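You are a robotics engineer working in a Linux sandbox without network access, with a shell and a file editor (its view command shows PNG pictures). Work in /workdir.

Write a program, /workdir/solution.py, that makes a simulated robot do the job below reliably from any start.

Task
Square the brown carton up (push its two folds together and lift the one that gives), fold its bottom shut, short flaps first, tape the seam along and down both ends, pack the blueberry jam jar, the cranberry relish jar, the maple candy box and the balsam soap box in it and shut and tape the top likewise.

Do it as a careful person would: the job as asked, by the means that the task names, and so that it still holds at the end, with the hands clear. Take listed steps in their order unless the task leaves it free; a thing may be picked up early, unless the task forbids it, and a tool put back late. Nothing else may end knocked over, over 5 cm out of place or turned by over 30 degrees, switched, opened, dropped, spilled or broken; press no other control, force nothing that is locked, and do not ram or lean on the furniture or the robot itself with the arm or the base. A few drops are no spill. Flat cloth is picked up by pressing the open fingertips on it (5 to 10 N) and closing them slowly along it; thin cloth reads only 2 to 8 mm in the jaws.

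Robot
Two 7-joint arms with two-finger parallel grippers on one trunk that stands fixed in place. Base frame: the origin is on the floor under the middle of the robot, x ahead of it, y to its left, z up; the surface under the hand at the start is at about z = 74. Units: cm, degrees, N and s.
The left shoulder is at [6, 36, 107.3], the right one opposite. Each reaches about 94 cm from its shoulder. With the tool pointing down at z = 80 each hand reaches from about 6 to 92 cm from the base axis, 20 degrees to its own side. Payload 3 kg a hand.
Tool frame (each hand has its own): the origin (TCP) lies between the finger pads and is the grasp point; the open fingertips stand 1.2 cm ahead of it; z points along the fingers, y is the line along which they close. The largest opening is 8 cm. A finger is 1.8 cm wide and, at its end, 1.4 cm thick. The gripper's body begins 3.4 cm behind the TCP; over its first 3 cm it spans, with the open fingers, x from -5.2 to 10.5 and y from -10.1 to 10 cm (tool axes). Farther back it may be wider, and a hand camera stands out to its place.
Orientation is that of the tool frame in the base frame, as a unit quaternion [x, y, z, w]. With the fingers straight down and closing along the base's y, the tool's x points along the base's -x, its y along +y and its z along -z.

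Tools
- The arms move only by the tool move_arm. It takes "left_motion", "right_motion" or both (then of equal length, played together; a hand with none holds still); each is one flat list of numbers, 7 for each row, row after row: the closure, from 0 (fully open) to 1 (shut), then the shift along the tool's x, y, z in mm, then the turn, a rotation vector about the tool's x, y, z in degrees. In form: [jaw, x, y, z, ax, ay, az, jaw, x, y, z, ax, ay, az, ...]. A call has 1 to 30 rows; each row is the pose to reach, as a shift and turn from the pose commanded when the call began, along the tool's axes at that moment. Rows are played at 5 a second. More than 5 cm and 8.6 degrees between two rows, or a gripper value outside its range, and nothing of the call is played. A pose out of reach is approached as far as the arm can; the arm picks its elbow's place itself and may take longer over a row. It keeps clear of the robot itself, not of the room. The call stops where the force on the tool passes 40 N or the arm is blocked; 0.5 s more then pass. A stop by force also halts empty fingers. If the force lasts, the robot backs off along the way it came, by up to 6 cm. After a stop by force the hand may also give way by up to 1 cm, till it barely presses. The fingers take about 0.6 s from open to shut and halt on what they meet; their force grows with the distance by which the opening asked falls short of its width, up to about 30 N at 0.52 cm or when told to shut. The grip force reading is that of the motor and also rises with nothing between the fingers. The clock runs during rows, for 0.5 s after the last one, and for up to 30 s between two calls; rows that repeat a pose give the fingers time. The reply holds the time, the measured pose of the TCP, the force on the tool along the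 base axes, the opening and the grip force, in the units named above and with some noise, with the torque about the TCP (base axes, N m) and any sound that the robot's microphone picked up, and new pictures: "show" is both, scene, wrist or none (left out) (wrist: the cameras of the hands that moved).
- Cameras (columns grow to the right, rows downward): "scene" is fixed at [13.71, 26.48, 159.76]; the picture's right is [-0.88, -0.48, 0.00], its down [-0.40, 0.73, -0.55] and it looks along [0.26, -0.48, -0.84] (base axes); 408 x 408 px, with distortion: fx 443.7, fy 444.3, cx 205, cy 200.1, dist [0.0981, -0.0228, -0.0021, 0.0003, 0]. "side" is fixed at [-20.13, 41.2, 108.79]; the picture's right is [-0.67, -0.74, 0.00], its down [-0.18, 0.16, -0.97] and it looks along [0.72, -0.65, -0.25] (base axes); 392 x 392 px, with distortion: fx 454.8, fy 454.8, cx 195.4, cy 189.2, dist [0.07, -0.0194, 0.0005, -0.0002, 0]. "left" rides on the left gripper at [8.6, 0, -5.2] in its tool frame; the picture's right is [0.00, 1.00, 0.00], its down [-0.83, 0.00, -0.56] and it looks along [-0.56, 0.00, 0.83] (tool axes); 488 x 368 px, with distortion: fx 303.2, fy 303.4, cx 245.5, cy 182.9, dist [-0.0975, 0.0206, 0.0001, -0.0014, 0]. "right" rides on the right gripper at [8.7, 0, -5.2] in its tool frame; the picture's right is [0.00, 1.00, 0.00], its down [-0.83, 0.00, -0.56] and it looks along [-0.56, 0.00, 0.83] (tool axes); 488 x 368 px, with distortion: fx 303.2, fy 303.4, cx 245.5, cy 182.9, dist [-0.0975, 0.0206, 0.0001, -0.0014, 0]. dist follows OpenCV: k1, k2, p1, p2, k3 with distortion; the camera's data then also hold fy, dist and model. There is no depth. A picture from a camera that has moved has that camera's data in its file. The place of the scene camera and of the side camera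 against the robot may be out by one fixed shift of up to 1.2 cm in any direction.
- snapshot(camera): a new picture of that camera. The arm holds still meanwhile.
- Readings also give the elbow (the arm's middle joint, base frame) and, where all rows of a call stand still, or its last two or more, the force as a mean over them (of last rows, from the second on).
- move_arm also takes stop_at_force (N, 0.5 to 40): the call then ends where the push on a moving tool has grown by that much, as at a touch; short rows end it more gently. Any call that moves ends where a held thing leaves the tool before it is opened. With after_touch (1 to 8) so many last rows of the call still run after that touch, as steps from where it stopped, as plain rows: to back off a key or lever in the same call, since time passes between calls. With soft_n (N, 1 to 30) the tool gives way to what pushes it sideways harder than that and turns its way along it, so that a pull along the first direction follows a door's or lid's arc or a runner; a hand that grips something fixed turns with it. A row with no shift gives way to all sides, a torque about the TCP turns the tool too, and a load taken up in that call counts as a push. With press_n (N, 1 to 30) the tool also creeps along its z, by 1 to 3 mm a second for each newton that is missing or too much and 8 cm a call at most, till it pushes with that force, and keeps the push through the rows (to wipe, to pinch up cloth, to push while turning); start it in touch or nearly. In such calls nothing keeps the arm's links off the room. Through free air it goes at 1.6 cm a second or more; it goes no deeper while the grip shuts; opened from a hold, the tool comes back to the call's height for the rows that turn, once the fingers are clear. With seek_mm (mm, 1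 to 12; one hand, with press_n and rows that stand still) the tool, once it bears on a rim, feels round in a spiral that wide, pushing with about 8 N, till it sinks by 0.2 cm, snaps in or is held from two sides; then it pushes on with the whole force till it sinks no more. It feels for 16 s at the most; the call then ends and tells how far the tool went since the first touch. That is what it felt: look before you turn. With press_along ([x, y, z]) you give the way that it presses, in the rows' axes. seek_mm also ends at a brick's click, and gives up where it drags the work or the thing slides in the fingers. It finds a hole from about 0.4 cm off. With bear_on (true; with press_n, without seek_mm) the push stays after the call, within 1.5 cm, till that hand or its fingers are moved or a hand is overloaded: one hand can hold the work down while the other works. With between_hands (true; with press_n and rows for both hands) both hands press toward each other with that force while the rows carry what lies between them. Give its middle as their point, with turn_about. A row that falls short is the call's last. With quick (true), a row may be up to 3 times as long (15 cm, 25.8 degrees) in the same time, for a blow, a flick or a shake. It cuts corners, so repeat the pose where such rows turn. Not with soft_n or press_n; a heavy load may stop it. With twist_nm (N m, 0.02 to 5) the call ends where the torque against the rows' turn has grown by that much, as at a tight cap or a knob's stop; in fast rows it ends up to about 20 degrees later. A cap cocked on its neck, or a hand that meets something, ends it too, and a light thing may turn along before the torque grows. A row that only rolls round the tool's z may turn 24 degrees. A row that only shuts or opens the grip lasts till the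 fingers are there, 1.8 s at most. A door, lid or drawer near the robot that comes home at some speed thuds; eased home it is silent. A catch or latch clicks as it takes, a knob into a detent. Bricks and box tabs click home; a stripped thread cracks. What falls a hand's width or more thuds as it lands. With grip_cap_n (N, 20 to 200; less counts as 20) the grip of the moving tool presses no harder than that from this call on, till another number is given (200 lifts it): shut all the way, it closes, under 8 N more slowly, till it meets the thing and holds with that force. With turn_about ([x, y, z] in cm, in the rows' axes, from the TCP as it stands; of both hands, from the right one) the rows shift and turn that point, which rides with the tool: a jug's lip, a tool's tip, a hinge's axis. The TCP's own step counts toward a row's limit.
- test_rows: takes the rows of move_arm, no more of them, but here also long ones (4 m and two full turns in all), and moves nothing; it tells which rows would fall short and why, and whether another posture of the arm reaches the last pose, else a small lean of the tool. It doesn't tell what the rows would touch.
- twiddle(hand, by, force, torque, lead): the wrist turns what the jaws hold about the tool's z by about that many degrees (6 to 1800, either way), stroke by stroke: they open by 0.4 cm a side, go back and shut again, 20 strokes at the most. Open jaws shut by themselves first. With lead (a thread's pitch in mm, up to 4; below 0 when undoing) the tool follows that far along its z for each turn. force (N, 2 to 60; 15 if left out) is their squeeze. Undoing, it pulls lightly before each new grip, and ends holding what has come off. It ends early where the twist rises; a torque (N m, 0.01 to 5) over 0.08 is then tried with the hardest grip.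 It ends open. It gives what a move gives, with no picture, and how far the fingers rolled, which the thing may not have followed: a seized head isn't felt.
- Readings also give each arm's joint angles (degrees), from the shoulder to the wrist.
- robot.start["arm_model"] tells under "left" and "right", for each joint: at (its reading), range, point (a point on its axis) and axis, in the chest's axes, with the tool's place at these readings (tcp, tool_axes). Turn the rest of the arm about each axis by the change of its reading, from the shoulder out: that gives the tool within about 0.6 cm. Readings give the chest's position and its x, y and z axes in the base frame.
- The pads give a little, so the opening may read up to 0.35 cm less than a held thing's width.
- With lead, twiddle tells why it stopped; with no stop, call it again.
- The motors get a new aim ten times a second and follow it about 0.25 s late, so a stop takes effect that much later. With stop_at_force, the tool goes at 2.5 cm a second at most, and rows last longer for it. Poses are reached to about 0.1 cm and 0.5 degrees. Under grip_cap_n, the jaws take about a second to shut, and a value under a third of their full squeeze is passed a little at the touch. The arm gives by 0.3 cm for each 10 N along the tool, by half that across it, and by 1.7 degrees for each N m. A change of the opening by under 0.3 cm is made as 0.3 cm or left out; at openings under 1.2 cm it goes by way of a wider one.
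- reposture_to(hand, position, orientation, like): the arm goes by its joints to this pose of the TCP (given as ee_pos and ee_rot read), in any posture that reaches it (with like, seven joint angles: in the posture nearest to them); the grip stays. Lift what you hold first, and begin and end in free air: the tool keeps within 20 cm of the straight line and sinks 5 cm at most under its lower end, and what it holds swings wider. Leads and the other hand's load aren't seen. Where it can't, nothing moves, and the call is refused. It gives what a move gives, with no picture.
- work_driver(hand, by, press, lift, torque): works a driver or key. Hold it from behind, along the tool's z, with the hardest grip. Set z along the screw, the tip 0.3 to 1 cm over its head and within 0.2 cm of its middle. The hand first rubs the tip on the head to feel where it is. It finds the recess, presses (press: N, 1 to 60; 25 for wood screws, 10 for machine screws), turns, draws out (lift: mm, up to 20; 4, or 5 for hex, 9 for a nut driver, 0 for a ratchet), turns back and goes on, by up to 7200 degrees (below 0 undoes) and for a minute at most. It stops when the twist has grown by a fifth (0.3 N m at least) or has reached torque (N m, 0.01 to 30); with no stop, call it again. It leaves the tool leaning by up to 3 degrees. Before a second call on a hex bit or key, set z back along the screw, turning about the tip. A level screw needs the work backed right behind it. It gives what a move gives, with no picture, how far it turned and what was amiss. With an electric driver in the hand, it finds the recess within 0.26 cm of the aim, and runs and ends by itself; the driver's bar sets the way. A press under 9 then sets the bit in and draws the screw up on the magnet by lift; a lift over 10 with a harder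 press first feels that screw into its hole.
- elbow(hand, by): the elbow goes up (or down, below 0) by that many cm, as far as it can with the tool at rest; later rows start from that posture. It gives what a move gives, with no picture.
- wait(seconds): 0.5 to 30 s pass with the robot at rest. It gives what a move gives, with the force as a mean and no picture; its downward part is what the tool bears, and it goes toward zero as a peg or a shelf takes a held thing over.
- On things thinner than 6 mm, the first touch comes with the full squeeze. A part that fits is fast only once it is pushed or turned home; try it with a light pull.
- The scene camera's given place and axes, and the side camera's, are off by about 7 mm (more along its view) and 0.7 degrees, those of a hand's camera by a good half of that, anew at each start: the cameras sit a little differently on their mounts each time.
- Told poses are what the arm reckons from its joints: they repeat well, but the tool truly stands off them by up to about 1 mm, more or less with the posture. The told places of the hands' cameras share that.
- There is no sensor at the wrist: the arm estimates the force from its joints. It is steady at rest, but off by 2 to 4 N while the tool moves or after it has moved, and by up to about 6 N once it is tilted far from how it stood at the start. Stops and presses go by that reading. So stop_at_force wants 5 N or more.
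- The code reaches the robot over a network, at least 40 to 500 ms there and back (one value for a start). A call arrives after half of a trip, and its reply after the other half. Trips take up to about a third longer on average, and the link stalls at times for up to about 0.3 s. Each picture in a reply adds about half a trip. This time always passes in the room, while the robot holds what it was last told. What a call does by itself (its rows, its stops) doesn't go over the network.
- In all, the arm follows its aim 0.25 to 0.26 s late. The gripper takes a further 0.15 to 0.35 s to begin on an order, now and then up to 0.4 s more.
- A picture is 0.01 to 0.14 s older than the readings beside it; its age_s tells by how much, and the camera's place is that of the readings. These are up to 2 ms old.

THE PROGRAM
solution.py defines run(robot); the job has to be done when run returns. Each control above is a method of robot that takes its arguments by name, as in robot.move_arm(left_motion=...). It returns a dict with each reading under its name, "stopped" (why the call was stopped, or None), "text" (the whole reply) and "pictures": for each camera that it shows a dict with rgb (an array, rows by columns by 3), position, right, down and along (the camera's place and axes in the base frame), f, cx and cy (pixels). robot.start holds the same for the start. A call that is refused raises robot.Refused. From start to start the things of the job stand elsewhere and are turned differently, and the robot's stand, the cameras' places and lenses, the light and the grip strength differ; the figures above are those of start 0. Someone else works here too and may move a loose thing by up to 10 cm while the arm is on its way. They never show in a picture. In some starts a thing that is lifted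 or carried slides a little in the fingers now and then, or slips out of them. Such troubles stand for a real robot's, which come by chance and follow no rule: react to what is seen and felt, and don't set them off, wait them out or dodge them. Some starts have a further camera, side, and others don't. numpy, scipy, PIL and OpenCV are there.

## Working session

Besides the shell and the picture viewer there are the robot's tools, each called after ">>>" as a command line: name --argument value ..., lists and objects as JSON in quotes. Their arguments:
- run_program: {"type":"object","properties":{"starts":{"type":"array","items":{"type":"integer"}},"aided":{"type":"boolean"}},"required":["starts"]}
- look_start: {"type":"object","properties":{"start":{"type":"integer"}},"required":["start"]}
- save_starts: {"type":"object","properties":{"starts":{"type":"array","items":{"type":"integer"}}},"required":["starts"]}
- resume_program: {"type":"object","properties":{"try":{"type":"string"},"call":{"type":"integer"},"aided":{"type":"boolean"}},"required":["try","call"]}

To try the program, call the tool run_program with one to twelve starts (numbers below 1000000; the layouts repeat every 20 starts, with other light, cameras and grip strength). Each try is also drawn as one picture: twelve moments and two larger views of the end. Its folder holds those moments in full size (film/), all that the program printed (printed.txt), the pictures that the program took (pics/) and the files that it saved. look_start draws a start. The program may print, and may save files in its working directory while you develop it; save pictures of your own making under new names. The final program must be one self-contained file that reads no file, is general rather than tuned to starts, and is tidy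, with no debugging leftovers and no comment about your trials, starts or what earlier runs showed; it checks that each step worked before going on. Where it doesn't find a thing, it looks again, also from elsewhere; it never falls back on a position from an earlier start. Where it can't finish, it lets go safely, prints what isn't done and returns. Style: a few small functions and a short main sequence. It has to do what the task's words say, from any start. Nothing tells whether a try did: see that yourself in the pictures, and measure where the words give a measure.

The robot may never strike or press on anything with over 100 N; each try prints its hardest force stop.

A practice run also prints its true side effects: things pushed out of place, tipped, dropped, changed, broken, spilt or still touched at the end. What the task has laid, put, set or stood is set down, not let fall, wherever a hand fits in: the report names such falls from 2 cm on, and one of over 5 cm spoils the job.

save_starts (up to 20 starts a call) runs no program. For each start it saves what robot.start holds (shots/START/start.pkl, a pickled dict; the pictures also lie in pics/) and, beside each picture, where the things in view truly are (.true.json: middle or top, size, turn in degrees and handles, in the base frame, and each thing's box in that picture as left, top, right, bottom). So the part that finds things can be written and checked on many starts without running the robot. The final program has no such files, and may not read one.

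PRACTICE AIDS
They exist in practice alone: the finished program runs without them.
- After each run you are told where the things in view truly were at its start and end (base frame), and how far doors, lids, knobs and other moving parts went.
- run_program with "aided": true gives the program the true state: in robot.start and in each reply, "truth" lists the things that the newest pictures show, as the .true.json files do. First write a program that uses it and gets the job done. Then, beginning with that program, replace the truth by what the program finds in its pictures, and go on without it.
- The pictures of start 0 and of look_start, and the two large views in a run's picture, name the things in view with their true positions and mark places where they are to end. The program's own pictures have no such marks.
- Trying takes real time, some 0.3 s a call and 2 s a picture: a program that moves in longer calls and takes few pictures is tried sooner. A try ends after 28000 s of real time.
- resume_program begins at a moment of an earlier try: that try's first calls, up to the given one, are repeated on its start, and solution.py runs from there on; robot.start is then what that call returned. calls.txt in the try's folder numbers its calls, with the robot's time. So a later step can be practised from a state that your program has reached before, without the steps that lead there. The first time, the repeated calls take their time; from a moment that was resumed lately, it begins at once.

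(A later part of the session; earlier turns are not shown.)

```bash
cd /workdir; cat src/p2.py src/p3.py
```

```text
# ---------------------------------------------------------------- the arms

# A pose of a tool; what is left out stays as it is.
Pose = namedtuple('Pose', 'p R jaw', defaults=(None, None, None))
CAMERA = vec(8.65, 0, -5.2)         # a wrist camera's place in its tool's frame
ASIDE = {'left': vec(46, 22, 110), 'right': vec(46, -56, 110)}
ELBOW_UP = {'left': (20, 15, 10, 115, 0, 65, 0), 'right': (-20, -15, -10, 115, 0, 65, 0)}


def raised(pose, by):
    return pose._replace(p=pose.p + Z * by)


def azimuth(hand, point):
    """The direction from the hand's shoulder to a point."""
    return np.degrees(np.arctan2(point[1] + 36 * SIDE[hand], point[0] - 6))


def camera_at(eye, yaw=180, pitch=34):
    """The pose that puts the wrist camera at eye; with this pitch it looks straight down."""
    R = pitched(yaw, pitch)
    return Pose(eye - R @ CAMERA, R, 0)


def from_above(rig, eye):
    return rig.look('right', eye, azimuth('right', eye) + 150)


class Rig:
    """Moves the two tools through poses in the base frame and takes pictures with them."""

    def __init__(self, robot):
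        self.robot, self.state = robot, robot.start
        self.aim = {h: self.measured(h, 0) for h in HANDS}
        self.gains, self.offset = {}, {h: np.zeros(3) for h in HANDS}
        self.seen = None

    def measured(self, hand, jaw):
        return Pose(vec(*self.state[hand + '_ee_pos']), Rotation.from_quat(self.state[hand + '_ee_rot']).as_matrix(), jaw)

    def force(self, hand):
        return vec(*self.state[hand + '_contact_force'])

    def opening(self, hand):
        return self.state[hand + '_opening']

    def rows(self, ways, step, swing):
        """Cuts the hands' ways into rows of at most step cm and swing degrees, in time with each other."""
        rows = {h: [self.aim[h]] for h in ways}
        for goals in zip_longest(*ways.values(), fillvalue=Pose()):
            legs = {h: (rows[h][-1], Pose(*(a if b is None else b for a, b in zip(rows[h][-1], goal))))
                    for h, goal in zip(ways, goals)}
            count = 1 + int(max(max(norm(b.p - a.p) / step, norm(rotvec(a.R.T @ b.R)) / swing) for a, b in legs.values()))
            for h, (a, b) in legs.items():
                spin = Rotation.from_matrix(a.R.T @ b.R).as_rotvec()
                rows[h] += [Pose(a.p + (b.p - a.p) * k, a.R @ Rotation.from_rotvec(spin * k).as_matrix(),
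                                 a.jaw + (b.jaw - a.jaw) * k) for k in np.arange(1, count + 1) / count]
        return {h: r[1:] for h, r in rows.items()}

    def play(self, rows, options):
        """Plays up to 30 rows. Returns why they were not carried out in full, or None."""
        motions = {}
        for h, poses in rows.items():
            p, R, _ = self.aim[h]
            motions[h + '_motion'] = [float(v) for q in poses for v in (q.jaw, *(R.T @ (q.p - p) * 10), *rotvec(R.T @ q.R))]
        self.state = self.robot.move_arm(**motions, **options)
        self.aim.update({h: poses[-1] for h, poses in rows.items()})
        lines = self.state['text'].split('\n')
        problem = self.state['stopped']
        for h in HANDS:
            now = self.measured(h, self.aim[h].jaw)
            short = [line for line in lines if line.startswith(h + ' hand out of reach')]
            if short and (norm(now.p - self.aim[h].p) > 1 or norm(rotvec(now.R.T @ self.aim[h].R)) > 5):
                problem = problem or short[0]
            if short or (self.state['stopped'] and (h in rows or 'measured' in self.state['stopped'])):
                self.aim[h] = now
        return problem

    def attempt(self, ways, step=3.5, swing=8, **options):
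        """Moves the hands along their ways. Returns why they did not get to the end, or None."""
        rows = self.rows(ways, step, swing)
        for first in range(0, len(rows[next(iter(ways))]), 30):
            problem = self.play({h: r[first:first + 30] for h, r in rows.items()}, options)
            if problem:
                return problem

    def move(self, ways, **options):
        problem = self.attempt(ways, **options)
        if problem:
            raise Trouble(problem)

    def go(self, hand, *way, **options):
        self.move({hand: way}, **options)

    def both(self, way, **options):
        """Moves both hands, each along way(hand)."""
        self.move({h: way(h) for h in HANDS}, **options)

    def here(self, hand, shift):
        return Pose(self.aim[hand].p + shift)

    def jaws(self, hands, jaw, force=200):
        for h in hands:
            self.aim[h] = self.aim[h]._replace(jaw=jaw)
        self.move({h: [Pose()] * 6 for h in hands}, grip_cap_n=force)

    def wait(self, seconds):
        self.state = self.robot.wait(seconds=seconds)

    def swing(self, hand, pose, like=None):
        """Takes a hand through free air to a pose, by its joints and into a good posture."""
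        try:
            self.state = self.robot.reposture_to(hand=hand, position=pose.p.tolist(), like=list(like or ELBOW_UP[hand]),
                                                 orientation=Rotation.from_matrix(pose.R).as_quat().tolist())
        except self.robot.Refused as why:
            raise Trouble(why)
        self.aim[hand] = self.measured(hand, self.aim[hand].jaw)
        if self.state['stopped']:
            raise Trouble(self.state['stopped'])

    def resting(self, hand):
        return norm(self.aim[hand].p - ASIDE[hand]) < 0.5

    def rest(self, *hands):
        """Lifts hands over all things and puts them aside."""
        hands = [h for h in hands if not self.resting(h)]
        lifts = {h: [Pose(at_height(self.aim[h].p, max(self.aim[h].p[2], 107)))] for h in hands}
        problem = lifts and self.attempt(lifts, step=4.5)
        if problem and min(self.aim[h].p[2] for h in hands) < 103:
            raise Trouble(problem)
        for h in hands:
            self.swing(h, Pose(ASIDE[h], pitched(180)))

    def view(self, hand):
        picture = self.robot.snapshot(camera=hand)['pictures'][hand]
        if hand not in self.gains:
            self.gains[hand] = white_balance(picture)
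        self.seen = View(picture, self.gains[hand], self.offset[hand])
        return self.seen

    def look(self, hand, eye, yaw=180, pitch=34):
        """A picture from eye, or from as near to it as the arm gets."""
        self.attempt({hand: [camera_at(eye, yaw, pitch)]}, step=4.5)
        return self.view(hand)


# ---------------------------------------------------------------- the things on the table

# discs (x, y, radius) cover a thing's footprint; width is where it is gripped.
Thing = namedtuple('Thing', 'shape discs top length width hand')
GUN = 'tape gun'
THINGS = {
    GUN: Thing(Shape(np.r_[disc(3.6, 79.7, 3.65, 0.9), oblong(13, 2.2, 78, -8.8, -1.8)], 'red', 'not red'),
               vec((3.65, 0.9, 5.4), (13, -4, 2.6), (-14, -1.8, 1.6), (-10, -1.8, 1.6), (-5, -1.8, 1.6)), 79.8, 30.7, 2.2, 'right'),
    'maple candy box': Thing(Shape(oblong(9, 5, 77), 'warm', 'table'), vec((-2.2, 0, 3), (2.2, 0, 3)), 77, 9, 5, 'left'),
    'balsam soap box': Thing(Shape(oblong(7.5, 4.8, 77), 'green', 'table'), vec((-1.5, 0, 2.9), (1.5, 0, 2.9)), 77, 7.5, 4.8, 'left'),
    'cranberry relish jar': Thing(Shape(disc(2.7, 79.6), 'red', 'table'), vec((0, 0, 2.7)), 79.6, 5.2, 5.2, 'left'),
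    'blueberry jam jar': Thing(Shape(disc(2.7, 79.6), 'warm', 'table'), vec((0, 0, 2.7)), 79.6, 5.2, 5.2, 'left'),
}
SHEET = Shape(oblong(37.2, 26.3, 74.9), 'warm', 'table')
ANYWHERE = vec(52, -15, 0, 0), vec(30, 58, 180, 0)
NEARBY = vec(13, 13, 180, 0)
# The table's plane in cells of 1 cm.
CELLS = np.stack(np.meshgrid(np.arange(10., 95), np.arange(-90., 55), [TABLE], indexing='ij'), -1)[:, :, 0]


def cells_under(place, first, last, half_width):
    frame = Frame(place, TABLE)
    s, v = ((CELLS - frame.at(0, 0)) @ axis for axis in (frame.u, frame.t))
    return (s > first) & (s < last) & (abs(v) < half_width)


def cells_near(name, place, margin):
    discs = THINGS[name].discs
    gaps = np.linalg.norm((CELLS[:, :, None] - placed(discs, place)[0])[..., :2], axis=-1) - discs[:, 2]
    return gaps.min(-1) < margin


def room(cells, name, places):
    """How far a thing at each of these places stays from the marked cells."""
    discs = THINGS[name].discs
    index = np.moveaxis(placed(discs, places) - CELLS[0, 0], -1, 0)[:2]
    return (ndimage.map_coordinates(ndimage.distance_transform_edt(~cells), index, order=1) - discs[:, 2]).min(1)


def survey(rig, hands=HANDS):
    """Pictures of the whole table."""
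    views = []
    for x, pitch in ((44, 34), (54, 14)):
        rig.attempt({h: [camera_at(vec(x, {'left': 10, 'right': -44}[h], 120), 180, pitch)] for h in hands}, step=4.5)
        views += [rig.view(h) for h in hands]
    return views


def find_sheet(views, guess, spread):
    """The flat carton's place, with the slots of its upper layer toward its left end, or None."""
    place, score = fit(views, SHEET, guess, spread)
    grid = np.array([(s, v, 74.8) for v in (-11, -9, -7, 7, 9, 11) for s in np.arange(-5, -2, 0.1)])
    dark = []
    for flip in (0, 180):
        light = [v.sample(v.light, placed(grid, place + vec(0, 0, flip, 0))).reshape(6, -1) for v in views]
        dark.append(np.median(np.vstack([1 - (a.min(1) + 0.01) / (np.median(a, 1) + 0.01) for a in light]), 1).max())
    place[2] = wrap(place[2] + 180 * np.argmax(dark) + 90) - 90
    return place if score > 0.4 else None


class Scene:
    """What is known of the table and the things on it."""

    def __init__(self):
        self.places = {}            # of the gun and the goods
        self.carton = self.work = None      # the carton's place, and where it is folded and taped
        self.edge = self.free = None        # the table's near edge and its bare cells
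        self.held = self.grasp = None       # what is carried, and the pose in which it was gripped
        self.gun_home = None        # where the gun belongs, while it is elsewhere

    def others(self, name):
        return {other: place for other, place in self.places.items() if other != name}

    def taken(self, name):
        return [point for other, place in self.others(name).items() for point in placed(THINGS[other].discs, place)[0]]

    def search(self, rig, name, views=()):
        """Finds a thing anywhere on the table, from new viewpoints where these views do not show it."""
        hand = THINGS[name].hand
        for eye in (None, vec(46, 20, 118), vec(62, 4, 118), vec(38, 0, 118), vec(60, 26, 118)):
            if eye is not None:
                eye = eye if hand == 'left' else vec(eye[0], -eye[1] - 36, eye[2])
                views = [rig.look(hand, eye, azimuth(hand, eye) + 120)]
            if views:
                place, score = fit(views, THINGS[name].shape, *ANYWHERE, self.taken(name), slack=1.2)
                if score > 0.6:
                    self.places[name] = place
                    return
        raise Trouble(f'the {name} is not in sight')

    def inspect(self, rig, name, bearing=100):
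        """Looks straight down at a thing, following it if it has been moved. Returns the view."""
        thing = THINGS[name]
        for _ in range(5):
            guess = self.places[name]
            eye = at_height(guess, 105)
            view = rig.look(thing.hand, eye, azimuth(thing.hand, eye) + bearing)
            place, score = fit([view], thing.shape, guess, NEARBY, self.taken(name))
            if score < 0.6:
                self.search(rig, name)
                continue
            self.places[name] = place
            if norm((place - guess)[:2]) < 3:
                return view
        raise Trouble(f'the {name} is not to be made out')

    def calibrate(self, rig, name):
        """Finds how far a wrist camera is out sideways, by seeing one thing from two directions."""
        hand = THINGS[name].hand
        for _ in range(3):
            seen = [(self.inspect(rig, name, bearing).axes[:2, :2], self.places[name][:2]) for bearing in (140, 60)]
            error = np.linalg.solve(seen[0][0] - seen[1][0], seen[0][1] - seen[1][1])
            if norm(error) < 1.3:
                rig.offset[hand][:2] -= error
                self.places[name][:2] -= seen[1][0] @ error
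                return
        raise Trouble(f'the {hand} camera sees the {name} in two places')


def look_round(rig, scene):
    """Finds the things, maps the table and chooses the work place."""
    rig.rest(*HANDS)
    views = survey(rig)
    scene.carton = find_sheet(views, *ANYWHERE)
    if scene.carton is None:
        views += [rig.look(h, vec(50, -18 * SIDE[h] - 10, 126), 150) for h in HANDS]
        scene.carton = find_sheet(views, *ANYWHERE)
    if scene.carton is None:
        raise Trouble('the flat carton is not in sight')
    for name in THINGS:
        scene.search(rig, name, views)
    bare = np.max([v.sample(v.masks['bare'], CELLS) for v in views], 0) > 0.5
    bare |= cells_under(scene.carton, -19, 19, 13.5) & (bare.sum(1) > 25)[:, None]
    scene.edge = CELLS[np.flatnonzero(bare[:45].sum(1) < 30).max(initial=0), 0, 0] + 0.5
    for name, place in scene.places.items():
        bare |= cells_near(name, place, 2.5)
    scene.free = ndimage.binary_closing(bare, iterations=2) & (CELLS[..., 0] > scene.edge)
    scene.calibrate(rig, GUN)
    scene.calibrate(rig, min(scene.others(GUN), key=lambda name: norm(scene.places[name][:2] - (45, 15))))
    scene.work = work_place(scene.edge)


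def work_place(edge):
    """Where both arms reach the standing carton well, clear of the table's edge and of each other."""
    return vec(42.3, -25, -111, 0) + max(0, edge - 36.8) * vec(1, -1, -1.4, 0)


def work_zone(place):
    """The cells that the carton's flaps and the hands at its ends sweep over."""
    return cells_under(place, -19, 19, 15) | cells_under(place, 0, 27, 4)


# ---------------------------------------------------------------- taking and setting down

def grasps(name, place, to_pack):
    """Ways to grip a thing. Goods for packing are held so that the hand need not go deep into the carton."""
    thing = THINGS[name]
    if name == GUN:
        return [Pose(Frame(place, 76.7).at(-4.5, -1.8), pitched(place[2] + 180, -15), 0.4)]
    if 'jar' in name:
        return [Pose(at_height(place, 79.8), pitched(azimuth('left', place) + a, 18), 0) for a in (80, 50, 110, 20, 140)]
    yaws = sorted((place[2], place[2] + 180), key=lambda yaw: abs(wrap(yaw - azimuth('left', place) - 125)))
    back, pitch = (thing.length / 2 - 0.7, 35) if to_pack else (0, 0)
    return [Pose(at_height(place, 76.9) - heading(yaw) * back, pitched(yaw, pitch), 1 - (thing.width + 1.7) / 8) for yaw in yaws]


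def clearance(scene, name, grasp):
    """How far the hand's low parts stay from the other things, counted up to 1 cm; less if the wrist leans off the table."""
    finger = 4 * (1 - grasp.jaw) + 0.7
    parts = [(0, -finger, 1.2, 1), (0, finger, 1.2, 1), (-4.4, 0, -3.4, 1.6), (-1.5, -7.5, -3.7, 2.5), (-1.5, 7.5, -3.7, 2.5)]
    wrist = at_height(grasp.p - grasp.R[:, 2] * 20, TABLE)
    behind = ~scene.free & (CELLS[..., 0] > scene.edge + 30)
    gaps = [-1 if behind[np.linalg.norm(CELLS - wrist, axis=-1) < 1].any() else 1]
    for other, place in scene.others(name).items():
        for *local, radius in parts:
            point = grasp.p + grasp.R @ local
            if point[2] < THINGS[other].top + 0.8:
                discs = THINGS[other].discs
                gaps.append(min(np.linalg.norm((placed(discs, place)[0] - point)[:, :2], axis=1) - discs[:, 2]) - radius)
    return min(gaps)


def holds(rig, name):
    return abs(rig.opening(THINGS[name].hand) - THINGS[name].width) < 0.55


def take(rig, scene, name, to_pack=False):
    """Grips a thing and lifts it a little."""
    thing, hand = THINGS[name], THINGS[name].hand
    failures = 0
    for _ in range(6):
        scene.inspect(rig, name)
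        options = sorted(grasps(name, scene.places[name], to_pack), key=lambda g: -round(clearance(scene, name, g), 1))
        grasp = options[failures % len(options)]
        if rig.attempt({hand: [raised(grasp, 14), raised(grasp, 7)]}):
            failures += 1
        elif match([rig.view(hand)], thing.shape, scene.places[name])[0] > 0.25:
            if rig.attempt({hand: [grasp]}, step=1, stop_at_force=14):
                failures += 1
            else:
                rig.jaws([hand], 1, 200 if name == GUN else 20)
                if holds(rig, name) and not rig.attempt({hand: [Pose(grasp.p + Z * 2)]}, step=1) and holds(rig, name):
                    scene.held, scene.grasp = name, grasp
                    if name == GUN and scene.gun_home is None:
                        scene.gun_home = scene.places[GUN]
                    return
                rig.attempt({hand: [Pose(grasp.p)]}, step=1, stop_at_force=8)
                rig.jaws([hand], grasp.jaw)
        rig.attempt({hand: [rig.here(hand, Z * 9)]})
    raise Trouble(f'the {name} could not be gripped')


def carry(rig, scene, *way, step=2.5, swing=6, **options):
    """Carries what is held along a way, and makes sure that it is still there."""
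    name, hand = scene.held, THINGS[scene.held].hand
    problem = rig.attempt({hand: [pose._replace(jaw=1) for pose in way]}, step, swing, **options)
    if problem:
        rig.wait(1)
    if not holds(rig, name):
        scene.held = None
        rig.jaws([hand], scene.grasp.jaw)
        rig.rest(hand)
        raise Slip(name)
    if problem and 'stop_at_force' not in options:
        raise Trouble(problem)


def set_down(rig, scene, pose):
    """Lowers what is held to a pose, or till it bears on something, and lets go."""
    hand = THINGS[scene.held].hand
    carry(rig, scene, raised(pose, 2))
    carry(rig, scene, pose, step=0.4, stop_at_force=8)
    rig.jaws([hand], pose.jaw)
    scene.held = None
    rig.go(hand, rig.here(hand, Z * 4), Pose(at_height(pose.p, 97)), step=2.5)


def lay_down(rig, scene, place, height):
    """Carries what is held at some height to a place on the table and sets it down there."""
    name, grasp, old = scene.held, scene.grasp, scene.places[scene.held]
    spin = turn(Z, place[2] - old[2])
    goal = Pose(at_height(place, 0) + spin @ (grasp.p - at_height(old, 0)), spin @ grasp.R, grasp.jaw)
    carry(rig, scene, raised(goal, height))
    set_down(rig, scene, goal)
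    scene.places[name] = place
    if place is scene.gun_home:
        scene.gun_home = None


def spare_place(scene, name, zone, wish):
    """A place for a thing out of the zone: the one wished for, or else the nearest roomy one on the table."""
    if room(zone, name, wish)[0] > 0:
        return wish
    places = np.c_[CELLS[..., :2].reshape(-1, 2), np.tile(wish[2:], (CELLS[..., 0].size, 1))]
    reach = np.hypot(places[:, 0] - 6, places[:, 1] + 36 * SIDE[THINGS[name].hand])
    to_border = room(~scene.free, name, places)
    to_others = np.min([room(cells_near(*other, 0), name, places) for other in scene.others(name).items()], 0, initial=99)
    good = (reach > 40) & (reach < 72) & (to_border > 1.5) & (to_others > 2.5) & (room(zone, name, places) > 1)
    cost = np.hypot(*(places - wish)[:, :2].T) + 8 * np.maximum(0, 5.5 - to_others) + 4 * np.maximum(0, 5 - to_border)
    if not good.any():
        raise Trouble(f'there is no room to put the {name} aside')
    return places[good][cost[good].argmin()]


def put_aside(rig, scene, name, zone):
    if room(zone, name, scene.places[name])[0] <= 0:
        rig.rest('left' if name == GUN else 'right')
        take(rig, scene, name)
        carry(rig, scene, raised(scene.grasp, 7.5))
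        lay_down(rig, scene, spare_place(scene, name, zone, scene.places[name]), 7.5)


# ---------------------------------------------------------------- after a slip

HANDLE = Shape(oblong(12, 2.6, 77.5), 'red', 'not red')
HUB = Shape(disc(3.6, 79.7, 12.45, 2.7), 'red', 'not red')      # in the handle's frame


def find_handle(rig):
    """The place of the fallen gun's handle, heading for the roll, and whether the roll's hub faces up."""
    for eye in (vec(40, -62, 124), vec(54, -44, 126), vec(52, -8, 126), vec(36, -34, 128), vec(36, -4, 126)):
        place, score = fit([from_above(rig, eye)], HANDLE, vec(*eye[:2], 0, 0), vec(28, 28, 90, 0), slack=1.6)
        if score > 0.55:
            ahead = azimuth('right', place) + 150
            view = rig.look('right', at_height(place, 118), ahead + wrap(place[2] + 90 - ahead, 180))
            place, score = fit([view], HANDLE, place, vec(6, 6, 25, 0), slack=1.6)
            if score > 0.7:
                patch = np.array([(x, y, 78) for x in range(8, 19) for y in range(-8, 9)])
                tape = view.sample(view.sat * view.masks['warm'], placed(patch, [place, place + vec(0, 0, 180, 0)]))
                place[2] += 180 * (tape > 0.62).sum(1).argmax()
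                return place, match([view], HUB, place, 1.2)[0] > 0.6
    raise Trouble(f'the {GUN} is not in sight')


def lay_from_hanging(rig, place, hub_up):
    """Swings the gun, which hangs from the end of its handle, past plumb and lowers it with its hub up."""
    side, u = 1 if hub_up else -1, heading(place[2])
    yaw, end = place[2] + 90 + 90 * side, Frame(place, 76.6).at(-10.5, -1.8)
    rig.swing('right', Pose(at_height(end + u * 12, 126), pitched(yaw)))
    rig.go('right', Pose(end + u * 12 + Z * 33, pitched(yaw, 30 * side)), Pose(R=pitched(yaw, -15 * side)), swing=5)
    rig.go('right', *[Pose(end + u * 18 * (1 - cos(a)) + Z * 29.5 * sin(a), pitched(yaw, -a / 5 * side))
                      for a in (70, 55, 30, 10, 0)], step=1.2)


def right_gun(rig, scene):
    """Lays the fallen gun, hub up, where it was taken from."""
    for _ in range(5):
        place, hub_up = find_handle(rig)
        u = heading(place[2])
        grasp = Pose(at_height(place, 76.4) - u * 3.8, pitched(place[2] + 180, 10), 0.3)
        rig.swing('right', raised(grasp, 26))
        if not (rig.attempt({'right': [raised(grasp, 7)]}) or rig.attempt({'right': [grasp]}, step=1, stop_at_force=14)):
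            rig.jaws(['right'], 1, 20)
        if 2.8 < rig.opening('right') < 3.8:        # it stands on its edge, and is tipped over first
            roll = 50 * np.sign(sin(azimuth('right', place) - place[2] + 180))
            rig.attempt({'right': [Pose(grasp.p + Z * 4.5, turn(u, roll) @ grasp.R)]}, step=1, swing=5)
        elif holds(rig, GUN):
            rig.attempt({'right': [Pose(grasp.p + u * out + Z * up) for out, up in ((2, 16), (7, 27), (10, 50))]}, step=2.5)
            with suppress(Trouble):
                if holds(rig, GUN):
                    lay_from_hanging(rig, scene.places[GUN], hub_up)
        laid = holds(rig, GUN) and rig.aim['right'].p[2] < 78
        rig.jaws(['right'], 0.3)
        rig.rest('right')
        if laid:
            return
    raise Trouble(f'the {GUN} does not come to lie on its side plate')


def again(step, rig, scene, *arguments):
    """Does a step that carries something, and begins it anew where the thing slips out."""
    for _ in range(3):
        try:
            return step(rig, scene, *arguments)
        except Slip as slip:
            print(f'{slip}; it is taken up again')
            rig.rest(*HANDS)
            if slip.name == GUN:
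                right_gun(rig, scene)
    return step(rig, scene, *arguments)
```

```bash
cd /workdir; cat src/p4.py src/p5.py
```

```text
# ---------------------------------------------------------------- setting the carton up

LYING = Shape(oblong(22.7, 26.3, 89.6), 'warm', 'not warm')     # squared, on its side
STANDING = Shape(oblong(22.7, 15.7, 100.2), 'warm', 'not warm')     # on end, all flaps straight


def sheet_route(scene):
    """Places through which the flat carton slides to where it is squared, short of what stands behind it."""
    goal = vec(max(46, scene.edge + 13), -24, -96, 0)
    behind = ~scene.free & (CELLS[..., 0] > max(scene.carton[0], scene.edge + 25))
    route = []
    for k in np.linspace(0, 1, 13)[1:]:
        place = scene.carton + (goal - scene.carton) * vec(k, k ** 0.7, k ** 1.5, 0)
        while (cells_under(place, -19.5, 19.5, 14) & behind).any() and place[0] > scene.edge + 8:
            place[0] -= 0.5
        route.append(place)
    return route


def clear_room(rig, scene, route):
    """Puts aside what the carton or the hands would run into."""
    zone = np.any([cells_under(place, -19, 19, 13.5) for place in route], 0)
    again(put_aside, rig, scene, GUN, zone | cells_under(route[-1], 0, 26, 6) | work_zone(scene.work))
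    zone |= cells_under(route[-1], -34, 0, 6) | cells_under(route[-1], -26, 0, 13)
    zone |= cells_under(scene.work, -21, 21, 24) | cells_under(scene.work, -29, 0, 16)
    for name in sorted(scene.others(GUN), key=lambda n: -scene.places[n][1]):
        again(put_aside, rig, scene, name, zone)


def view_sheet(rig, scene):
    rig.rest('left')
    for _ in range(3):
        place = find_sheet([from_above(rig, at_height(scene.carton, 118) - X * 2)], scene.carton, vec(12, 12, 35, 0))
        if place is None:
            rig.rest('right')
            place = find_sheet(survey(rig), *ANYWHERE)
            rig.rest('left')
        if place is None:
            break
        moved, scene.carton = norm((place - scene.carton)[:2]), place
        if moved < 3:
            return
    raise Trouble('the flat carton is not in sight')


def slide(rig, way):
    """Presses both hands on the flat carton and slides it along a way, at whose end the hands stand abreast."""
    def pose(hand, place, height):
        yaw = place[2] - way[-1][2] - 80
        point = at_height(place, 75.9 + height) + heading(yaw) * 13.5 * SIDE[hand] + heading(yaw + 90) * np.clip(44 - way[0][0], 0, 6)
        return Pose(point, pitched(yaw + 180, 8 * (hand == 'left')), 0.5)

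    rig.rest(*HANDS)
    rig.both(lambda h: [pose(h, way[0], 14), pose(h, way[0], 1.5)])
    rig.both(lambda h: [pose(h, way[0], -0.45)] * 2, step=0.6)
    rig.both(lambda h: [pose(h, place, -0.45) for place in way], step=1.2, swing=4)
    rig.both(lambda h: [pose(h, way[-1], 2), pose(h, way[-1], 16)])


def bring_sheet(rig, scene):
    """Brings the flat carton to where it is squared."""
    route = sheet_route(scene)
    for _ in range(6):
        clear_room(rig, scene, route)
        view_sheet(rig, scene)
        route = sheet_route(scene)
        if (abs(scene.carton - route[-1]) < vec(1.5, 1.5, 5, 1)).all():
            return
        clear_room(rig, scene, route)
        way = [scene.carton] + [place for place in route if abs(place[2] - scene.carton[2]) < 36]
        slide(rig, way)
        scene.carton = way[-1]
    raise Trouble('the flat carton does not slide into place')


def left_fold_pose(sheet, angle, squeeze, lean):
    """The left fingertips against the lower fold, while the wall there stands at angle."""
    R = turn(sheet.t, -lean) @ pitched(sheet.place[2] + 180)
    height = 1.8 * sin(lean) - 0.1      # of the fingers' edge over the hinge
    if height > 0.35 * cos(angle):
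        s = (height * cos(angle) - 0.35) / sin(angle)
    else:
        s = min(0, (0.35 * cos(angle) - height) * sin(lean) / cos(lean) - 0.35 * sin(angle))
    return Pose(sheet.at(-18.5 + squeeze + s, 0, height + 0.35) - R @ vec(-0.9, 0, 1.2), R, 0.15)


def right_fold_pose(sheet, angle, squeeze, press=0):
    """The right fingertips in the notch of the fold that rises, while its wall stands at angle."""
    R = turn(sheet.t, 6) @ pitched(sheet.place[2] + 180)
    z = 0.35 + 15 * sin(angle) + max(0, -0.35 * cos(angle)) - press
    return Pose(sheet.at(3.5 + 15 * cos(angle) - squeeze, 0, z) - R @ vec(0.9, 0, 1.2), R, 0.15)


def open_sheet(rig, sheet):
    """Pushes the two folds together, lifts the one that gives, and bends it past square since it springs back."""
    def follow(steps, step):
        rig.move({'left': [left_fold_pose(sheet, angle, squeeze, lean) for angle, squeeze, lean, _ in steps],
                  'right': [right_fold_pose(sheet, angle, squeeze, press) for angle, squeeze, _, press in steps]}, step=step)

    rig.move({'left': [raised(left_fold_pose(sheet, 2, -1, 3), 12)], 'right': [raised(right_fold_pose(sheet, 2, -1), 12)]})
    follow([(2, -1, 3, 0)], 2)
    follow([(2, 1, 3, 0)] * 3, 0.5)
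    follow([(10, 0.9, 3, 0), (15, 0.6, 3, 0), (20, 0.4, 3, 0), (20, 0.4, 3, 0)], 0.6)
    follow([(30, 0.3, 3, 0), (40, 0.2, 8, 0.05), (50, 0.15, 17, 0.1), (60, 0.15, 24, 0.1), (70, 0.1, 30, 0.15),
            (80, 0.1, 30, 0.2), (88, 0.1, 30, 0.5), (90, 0, 30, 0.8)], 0.8)
    rig.go('left', rig.here('left', Z * 2 - sheet.u * 1.5), rig.here('left', Z * 14 - sheet.u * 5), step=1.5)
    rig.go('right', *[right_fold_pose(sheet, angle, 0, min(0.8, 2.6 - angle / 60)) for angle in range(90, 136, 5)], step=0.9)
    rig.wait(8)
    rig.go('right', *[right_fold_pose(sheet, angle, 0, 0.1) for angle in range(130, 84, -5)], step=0.9)
    rig.go('right', rig.here('right', Z + sheet.u * 2), rig.here('right', Z * 8 + sheet.u * 6), step=1.5)


def locate(rig, shape, guess, shear=0, good=0.6):
    """The carton's place, seen from straight above it, or None if it has not this shape."""
    z = min(shape.outline[0, 2] + 36, 131)
    for shift in (vec(-4.5, 0, 0), vec(-5, 4, 0), vec(0, -3, 2)):
        place, score = fit([from_above(rig, at_height(guess, z) + shift)], shape, guess, vec(12, 12, 30, shear))
        if score > good:
            if norm((place - guess)[:2]) < 4:
                return place
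            guess = place


def square_up(rig, scene):
    """Opens the flat carton into a tube, which lies on its side."""
    for _ in range(3):
        bring_sheet(rig, scene)
        sheet = Frame(scene.carton, TABLE)
        try:
            open_sheet(rig, sheet)
        except Trouble as why:
            print('squaring is tried again:', why)
            rig.both(lambda h: [rig.here(h, Z + sheet.u * SIDE[h] * 2), rig.here(h, Z * 16 + sheet.u * SIDE[h] * 5)])
        rig.rest('left')
        place = locate(rig, LYING, vec(*sheet.at(-6.2, 0)[:2], scene.carton[2], 0), good=0.55)
        if place is not None:
            scene.carton = place
            return
    raise Trouble('the carton does not open')


def tip_up(rig, box, end):
    """Takes the lying carton by a short bottom flap and tips it up to stand at end."""
    middle = box.at(-0.3, 0, 7.85)
    grip = Pose(box.at(-11.5, -11.8, 12.3), pitched(box.place[2] + 90, 60), 0.65)
    before = grip._replace(p=grip.p - grip.R[:, 2] * 5)

    def tipped(angle, lift):
        spin = turn(box.u, -angle)
        centre = at_height(middle[:2] + (end - middle[:2]) * angle / 90, TABLE + 7.85 * cos(angle) + 13.2 * sin(angle) + lift)
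        return Pose(centre + spin @ (grip.p - middle), spin @ grip.R)

    rig.rest('right')
    rig.swing('left', raised(before, 10), (25, 17, 54, 135, -88, 72, -45))
    rig.go('left', before)
    rig.go('left', grip, step=1)
    rig.jaws(['left'], 1)
    if rig.opening('left') > 0.15:
        rig.attempt({'left': [tipped(angle, 0.4) for angle in range(0, 91, 10)] + [tipped(90, 0)]}, step=1.5, swing=5)
    rig.jaws(['left'], 0.7)
    if rig.aim['left'].p[2] < 96:
        rig.go('left', rig.here('left', -rig.aim['left'].R[:, 2] * 5))
    rig.rest('left')


def stand_up(rig, scene):
    """Stands the carton bottom up."""
    for _ in range(3):
        lying = scene.carton
        end = vec(max(scene.work[0], scene.edge + 12), lying[1])
        tip_up(rig, Frame(lying, TABLE), end)
        scene.carton = locate(rig, STANDING, vec(*end, lying[2] + 8, -16), shear=25)
        if scene.carton is not None:
            return
        scene.carton = locate(rig, LYING, lying, good=0.55)
        if scene.carton is None:
            break
    raise Trouble('the carton does not stand on end')


def pinch_pose(place, hand, z, jaw=None):
    """A hand over the middle of a short flap of the standing carton."""
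    across = heading(place[2] + place[3])
    return Pose(Frame(place, z).at(11 * SIDE[hand], 0) + across * 0.17 * SIDE[hand], pitched(place[2] + place[3] - 90), jaw)


def true_up(rig, scene):
    """Carries the standing carton by its short flaps to the work place and makes its corners square."""
    goal = scene.work
    for _ in range(4):
        place = scene.carton
        rig.both(lambda h: [pinch_pose(place, h, 109, 0.55), pinch_pose(place, h, 103)])
        if not rig.attempt({h: [pinch_pose(place, h, 98.3)] for h in HANDS}, step=1, stop_at_force=12):
            rig.jaws(HANDS, 1)
            beyond = goal - vec(0, 0, 0, np.clip(place[3] * 0.5 + np.sign(place[3]) * 5, -14, 14))
            way = [place + (beyond - place) * k for k in np.linspace(0, 1, 6)] + [beyond, goal]
            rig.attempt({h: [pinch_pose(p, h, 98.8) for p in way] + [pinch_pose(goal, h, 98.3)] for h in HANDS}, step=1.5, swing=5)
            rig.jaws(HANDS, 0.55)
        between = (rig.aim['left'].p + rig.aim['right'].p) / 2
        rig.both(lambda h: [rig.here(h, Z * 6)])
        rig.rest('left')
        scene.carton = locate(rig, STANDING, vec(*between[:2], goal[2], 0), shear=25)
        if scene.carton is None:
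            break
        if (abs(scene.carton - goal) < vec(1.5, 2, 5, 3)).all():
            return
    raise Trouble('the carton does not stand square')

# ---------------------------------------------------------------- folding and taping

BOTTOM_UP, UPRIGHT = 92.65, 85.25       # the height of the upper flaps' hinges
ELBOW_OUT = (-55, 10, 35, 115, 0, 70, 50)       # keeps the right arm off the left hand while taping


def outline(z):
    return Shape(oblong(22.7, 15.7, z), 'warm', 'not warm')


def find_box(rig, scene, z, shape=None, good=0.6):
    """Looks where the carton stands, shut or of the shape given. Returns its frame at the hinges' height z."""
    place = locate(rig, shape or outline(z + 0.35), scene.carton * vec(1, 1, 1, 0), good=good)
    if place is None:
        raise Trouble('the carton is not as it should be')
    scene.carton = place
    return Frame(place, z)


def covered(view, box, s, v, z):
    """The share of a patch around this point of the carton's frame that shows card."""
    patch = np.array([[box.at(s + a, v + b, z) for a in (-1.2, 0, 1.2)] for b in (-1.2, 0, 1.2)])
    return view.sample(view.masks['warm'], patch).mean()


def flap_pose(box, hand, long, angle, face, gap=0):
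    """Fingers on the outside (face 1) or the inside (face -1) of a flap that leans inward by angle."""
    inward = -SIDE[hand] * (box.t if long else box.u)
    station = SIDE[hand] * (2 - max(angle, 0) / 17)       # the hands pass each other as the long flaps come down
    hinge = box.at(station, 7.5 * SIDE[hand]) if long else box.at(11 * SIDE[hand], 0, -0.35)
    lean = 28 + (hand == 'right') * np.clip(face * angle / 5, 0, 12) if long else 35
    R = tool_axes(inward * sin(lean) - Z * cos(lean), -box.t)
    if hand == 'right' and not long:
        R = turn(box.u, -18) @ R
    along, normal = Z * cos(angle) + inward * sin(angle), face * (Z * sin(angle) - inward * cos(angle))
    steep = -R[:, 2] @ normal
    if steep > 0:       # the fingertips touch the flap's face
        reach, off = 6.5 - min(2, 3 * steep), vec(0.9, 1.4) @ abs(normal @ R[:, :2])
    else:       # the fingers' sides touch its edge
        reach, off = 6.5, ((0.9 if long else 1.9) - 1.1 * steep) / (-R[:, 2] @ along)
    return Pose(hinge + along * reach + normal * (off + gap + 0.35 * (face > 0)) - R[:, 2] * 1.2, R, 0 if long else 1)


def sweep(rig, box, long, face, angles, step=1, **options):
    """Both hands bend a pair of flaps through these angles. Returns why they stopped short, or None."""
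    return rig.attempt({h: [flap_pose(box, h, long, a, face) for a in angles] for h in HANDS}, step=step, **options)


def tuck_pose(box, hand, angle, gap=0):
    """The inner one of the open fingers on a short flap, so that it can follow the flap into the carton."""
    inward = -SIDE[hand] * box.u
    R = turn(box.u, -22 * (hand == 'right')) @ tool_axes(inward * sin(12) - Z * cos(12), -box.t)
    along, normal = Z * cos(angle) + inward * sin(angle), Z * sin(angle) - inward * cos(angle)
    touch = box.at(11 * SIDE[hand], -2, -0.35) + along * (5 if angle < 75 else 3.6) + normal * (0.35 + gap)
    return Pose(touch - R @ vec(-0.9 * (hand == 'right'), SIDE[hand] * (5.4 if angle < 78 else 4), 1.2), R, 0)


def lift_pose(box, hand, angle, gap=0):
    """Fingers that reach in from the end under a short flap, and stay behind it as it comes up to angle."""
    outward = SIDE[hand] * box.u
    R = turn(box.u, -12 * (hand == 'right')) @ pitched(box.place[2] + 180, 50 * SIDE[hand])
    along, normal = Z * cos(angle) - outward * sin(angle), Z * sin(angle) + outward * cos(angle)
    tips = box.at(11 * SIDE[hand], 0, -0.35) + along * 5.5 + normal * np.interp(angle, (-90, -70, -45), (3.4, 2, 1.25))
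    return Pose(tips + outward * gap - R[:, 2] * 1.2, R, 1)


def raise_short(rig, box):
    """Gets under the spread short flaps and bends them in so far that they spring back to upright."""
    rig.both(lambda h: [raised(lift_pose(box, h, -90, 4), 12), lift_pose(box, h, -90, 4)])
    rig.both(lambda h: [lift_pose(box, h, a) for a in range(-90, 51, 10)], step=1.2)
    rig.both(lambda h: [lift_pose(box, h, 20), lift_pose(box, h, 0, 2), raised(lift_pose(box, h, 0, 4), 6)], step=1.5)


def fold_short(rig, box, dwell):
    """Folds the short flaps in and holds them well past level so that they stay level. Fails if one sticks out."""
    rig.both(lambda h: [raised(tuck_pose(box, h, 0, 3), 8), tuck_pose(box, h, 0, 3)])
    angles = (0, 15, 30, 45, 60, 77, 79, 90, 105, 120, 135, 150)
    rig.both(lambda h: [tuck_pose(box, h, a) for a in (*angles, {'left': 162, 'right': 155}[h])], step=1)
    rig.wait(dwell)
    rig.both(lambda h: [tuck_pose(box, h, a) for a in (150, 130, 110, 90, 79)], step=1.5)
    rig.both(lambda h: [rig.here(h, Z * 12 + box.u * SIDE[h] * 4)], step=2.5)
    rig.rest('left')
    view = from_above(rig, at_height(box.place, 125) - X * 4.5)
    rig.rest('right')
    return max(covered(view, box, 15 * end, 0, 2) for end in (-1, 1)) < 0.5


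def hold_pose(box, z, s=6, v=-0.3, skew=-25):
    """The left fingertips on the long flaps; as given, one on each side of the seam."""
    R = pitched(box.place[2] - 90 + skew, -50)
    return Pose(box.at(s, v, z + 0.35) - R @ vec(0.9, 0, 1.2), R, 0)


def hold_down(rig, box, *spot):
    """Bears on the long flaps with the left hand, at about 22 N, so that they stay shut and the carton stays put."""
    rig.go('left', hold_pose(box, -0.7, *spot), step=0.6)
    rig.go('left', rig.here('left', -Z * np.clip((22 - rig.force('left')[2]) * 0.04, -0.2, 0.8)))
    if rig.force('left')[2] < 8:
        raise Trouble('the left hand finds no flaps under it')


def fold_long(rig, box, start):
    """Folds the long flaps from the angle start and leaves the left hand on them. Fails if they catch."""
    def beside(hand, out, up):
        pose = flap_pose(box, hand, True, start, 1, 1.2)
        return pose._replace(p=pose.p + (box.t * SIDE[hand] * out + Z * up) * (start < 0))

    rig.both(lambda h: [beside(h, 0, 0)._replace(p=box.at(13 * SIDE[h], 13 * SIDE[h], 11.5)),
                        beside(h, 2.5, 5), beside(h, 2.5, 0), beside(h, 0, 0)])
    if sweep(rig, box, True, 1, range(start, 41, 10), step=0.8, stop_at_force=15) or sweep(rig, box, True, 1, (50, 60, 70, 80, 88, 96)):
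        rig.both(lambda h: [rig.here(h, box.t * SIDE[h] * 2 + Z), rig.here(h, box.t * SIDE[h] * 4 + Z * 8)])
        rig.rest(*HANDS)
        return False
    rig.go('left', rig.here('left', Z * 3), hold_pose(box, 2.5, v=-1), step=1, swing=6)
    hold_down(rig, box)
    rig.go('right', rig.here('right', Z * 3 + box.t), rig.here('right', Z * 12 + box.t * 6), step=2)
    return True


def gun_pose(box, s, z, slope, v=0):
    """The grip on the gun that has the roller at (s, v, z) and the handle rising toward the right end by slope."""
    ahead, side = -box.u * cos(slope) - Z * sin(slope), Z * cos(slope) - box.u * sin(slope)
    under = np.cross(side, ahead)
    return Pose(box.at(s, v, z + 0.35) - ahead * 18.9 + side * 3.35 + under * 0.3,
                tool_axes(under * cos(16) + ahead * sin(16), -ahead), 1)


def lay_tape(rig, scene, z):
    """Rolls a strip up the left end, along the seam and down the right end, and tears it off.

    On the ends the push has to keep growing, since the gun yields in the jaws and does not spring back.
    """
    def roll(way, step):
        carry(rig, scene, *[gun_pose(box, *point) for point in way], step=step, swing=6 if step > 2 else 4)

    if rig.resting('left') and not fold_long(rig, find_box(rig, scene, z, good=0.4), 0):
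        raise Trouble('the long flaps do not fold shut')
    box = find_box(rig, scene, z, good=0.4)
    rig.swing('right', camera_at(at_height(scene.places[GUN], 112), 90), ELBOW_OUT)
    take(rig, scene, GUN)
    carry(rig, scene, raised(scene.grasp, 10))
    roll([(24, 3, 70, 8), (8, 4, 90, 7), (-6, 4, 90, 7), (-15, 3, 100)], 2.5)
    roll([(-14.5, -1, 108), (-13.5, -5.1, 115)], 1.5)
    roll([(-11.5, -5.1, 115)] * 3, 0.4)
    roll([(-11.35, -3.5, 112), (-11.2, -2, 105), (-11, -0.7, 95)], 0.6)
    roll([(-11, 0, 85), (-11, 0.6, 76), (-10.8, 1.1, 70), (-10.5, 1.5, 70), (-10.1, 1.5, 70), (-9.8, 0.55, 70), (-9, 0.5, 72)], 0.45)
    rig.go('left', hold_pose(box, 2), hold_pose(box, 2, 2, -5.8, -12), step=1.5)
    hold_down(rig, box, 2, -5.8, -12)
    roll([(-5, 0.4, 66), (10.6, 0.4, 66)], 0.8)
    roll([(11.4, 0.9, 68), (12.3, 0.9, 68), (12.9, 0.4, 68), (12.9, -0.3, 66), (11.5, -0.8, 62), (11.4, -0.8, 32)], 0.75)
    roll([(10.6, -0.6, 28), (10, -0.4, 25), (10, -4.5, 25)], 0.5)
    roll([(15, -4.5, 25), (20, -4, 35)], 0.8)
    rig.go('left', rig.here('left', Z * 5), rig.here('left', Z * 13 - box.u * 12), step=2)


def taped(rig, box):
    """Whether tape, which is more saturated than card, lies along the seam and down both ends."""
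    for end, yaw, pitch in ((0, 270, 34), (-1, 195, 15), (1, 250, 34)):
        view = rig.look('right', box.at(24 * end, 0, 26), box.place[2] + yaw, pitch)
        track = [(11.35 * end, z) for z in (-1.2, -1.9, -2.6, -3.3)] if end else [(s, 0.35) for s in range(-10, 11, 2)]
        sat = view.sample(view.sat, np.array([[box.at(s, v, z) for v in (-4.5, -0.8, 0.8, 4.5)] for s, z in track]))
        DEV('contrast', sat[:, 1:3].min(1) - sat[:, ::3].mean(1))
        if (sat[:, 1:3].min(1) - sat[:, ::3].mean(1)).min() < 0.05:
            return False
    return True


def return_gun(rig, scene, zone):
    """Lays the gun where it belongs, or aside while that place is in the zone."""
    if scene.held is None:
        take(rig, scene, GUN)
        carry(rig, scene, raised(scene.grasp, 7.5))
    lay_down(rig, scene, spare_place(scene, GUN, zone, scene.gun_home), 10)


def seal(rig, scene, z, start, zone):
    """Folds the upper flaps shut from the angle start, short ones first, and tapes them."""
    box = Frame(scene.carton, z)
    rig.rest(*HANDS)
    for attempt in range(3):
        if attempt or start:
            raise_short(rig, box)
        if fold_short(rig, box, 28 if attempt else 20) and fold_long(rig, box, start):
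            break
    else:
        raise Trouble('the flaps do not fold shut')
    for _ in range(3):
        again(lay_tape, rig, scene, z)
        again(return_gun, rig, scene, zone)
        rig.rest(*HANDS)
        if taped(rig, find_box(rig, scene, z)):
            return
    raise Trouble('the tape does not lie along the seam and down both ends')


def seal_bottom(rig, scene):
    seal(rig, scene, BOTTOM_UP, 0, work_zone(scene.carton))
```

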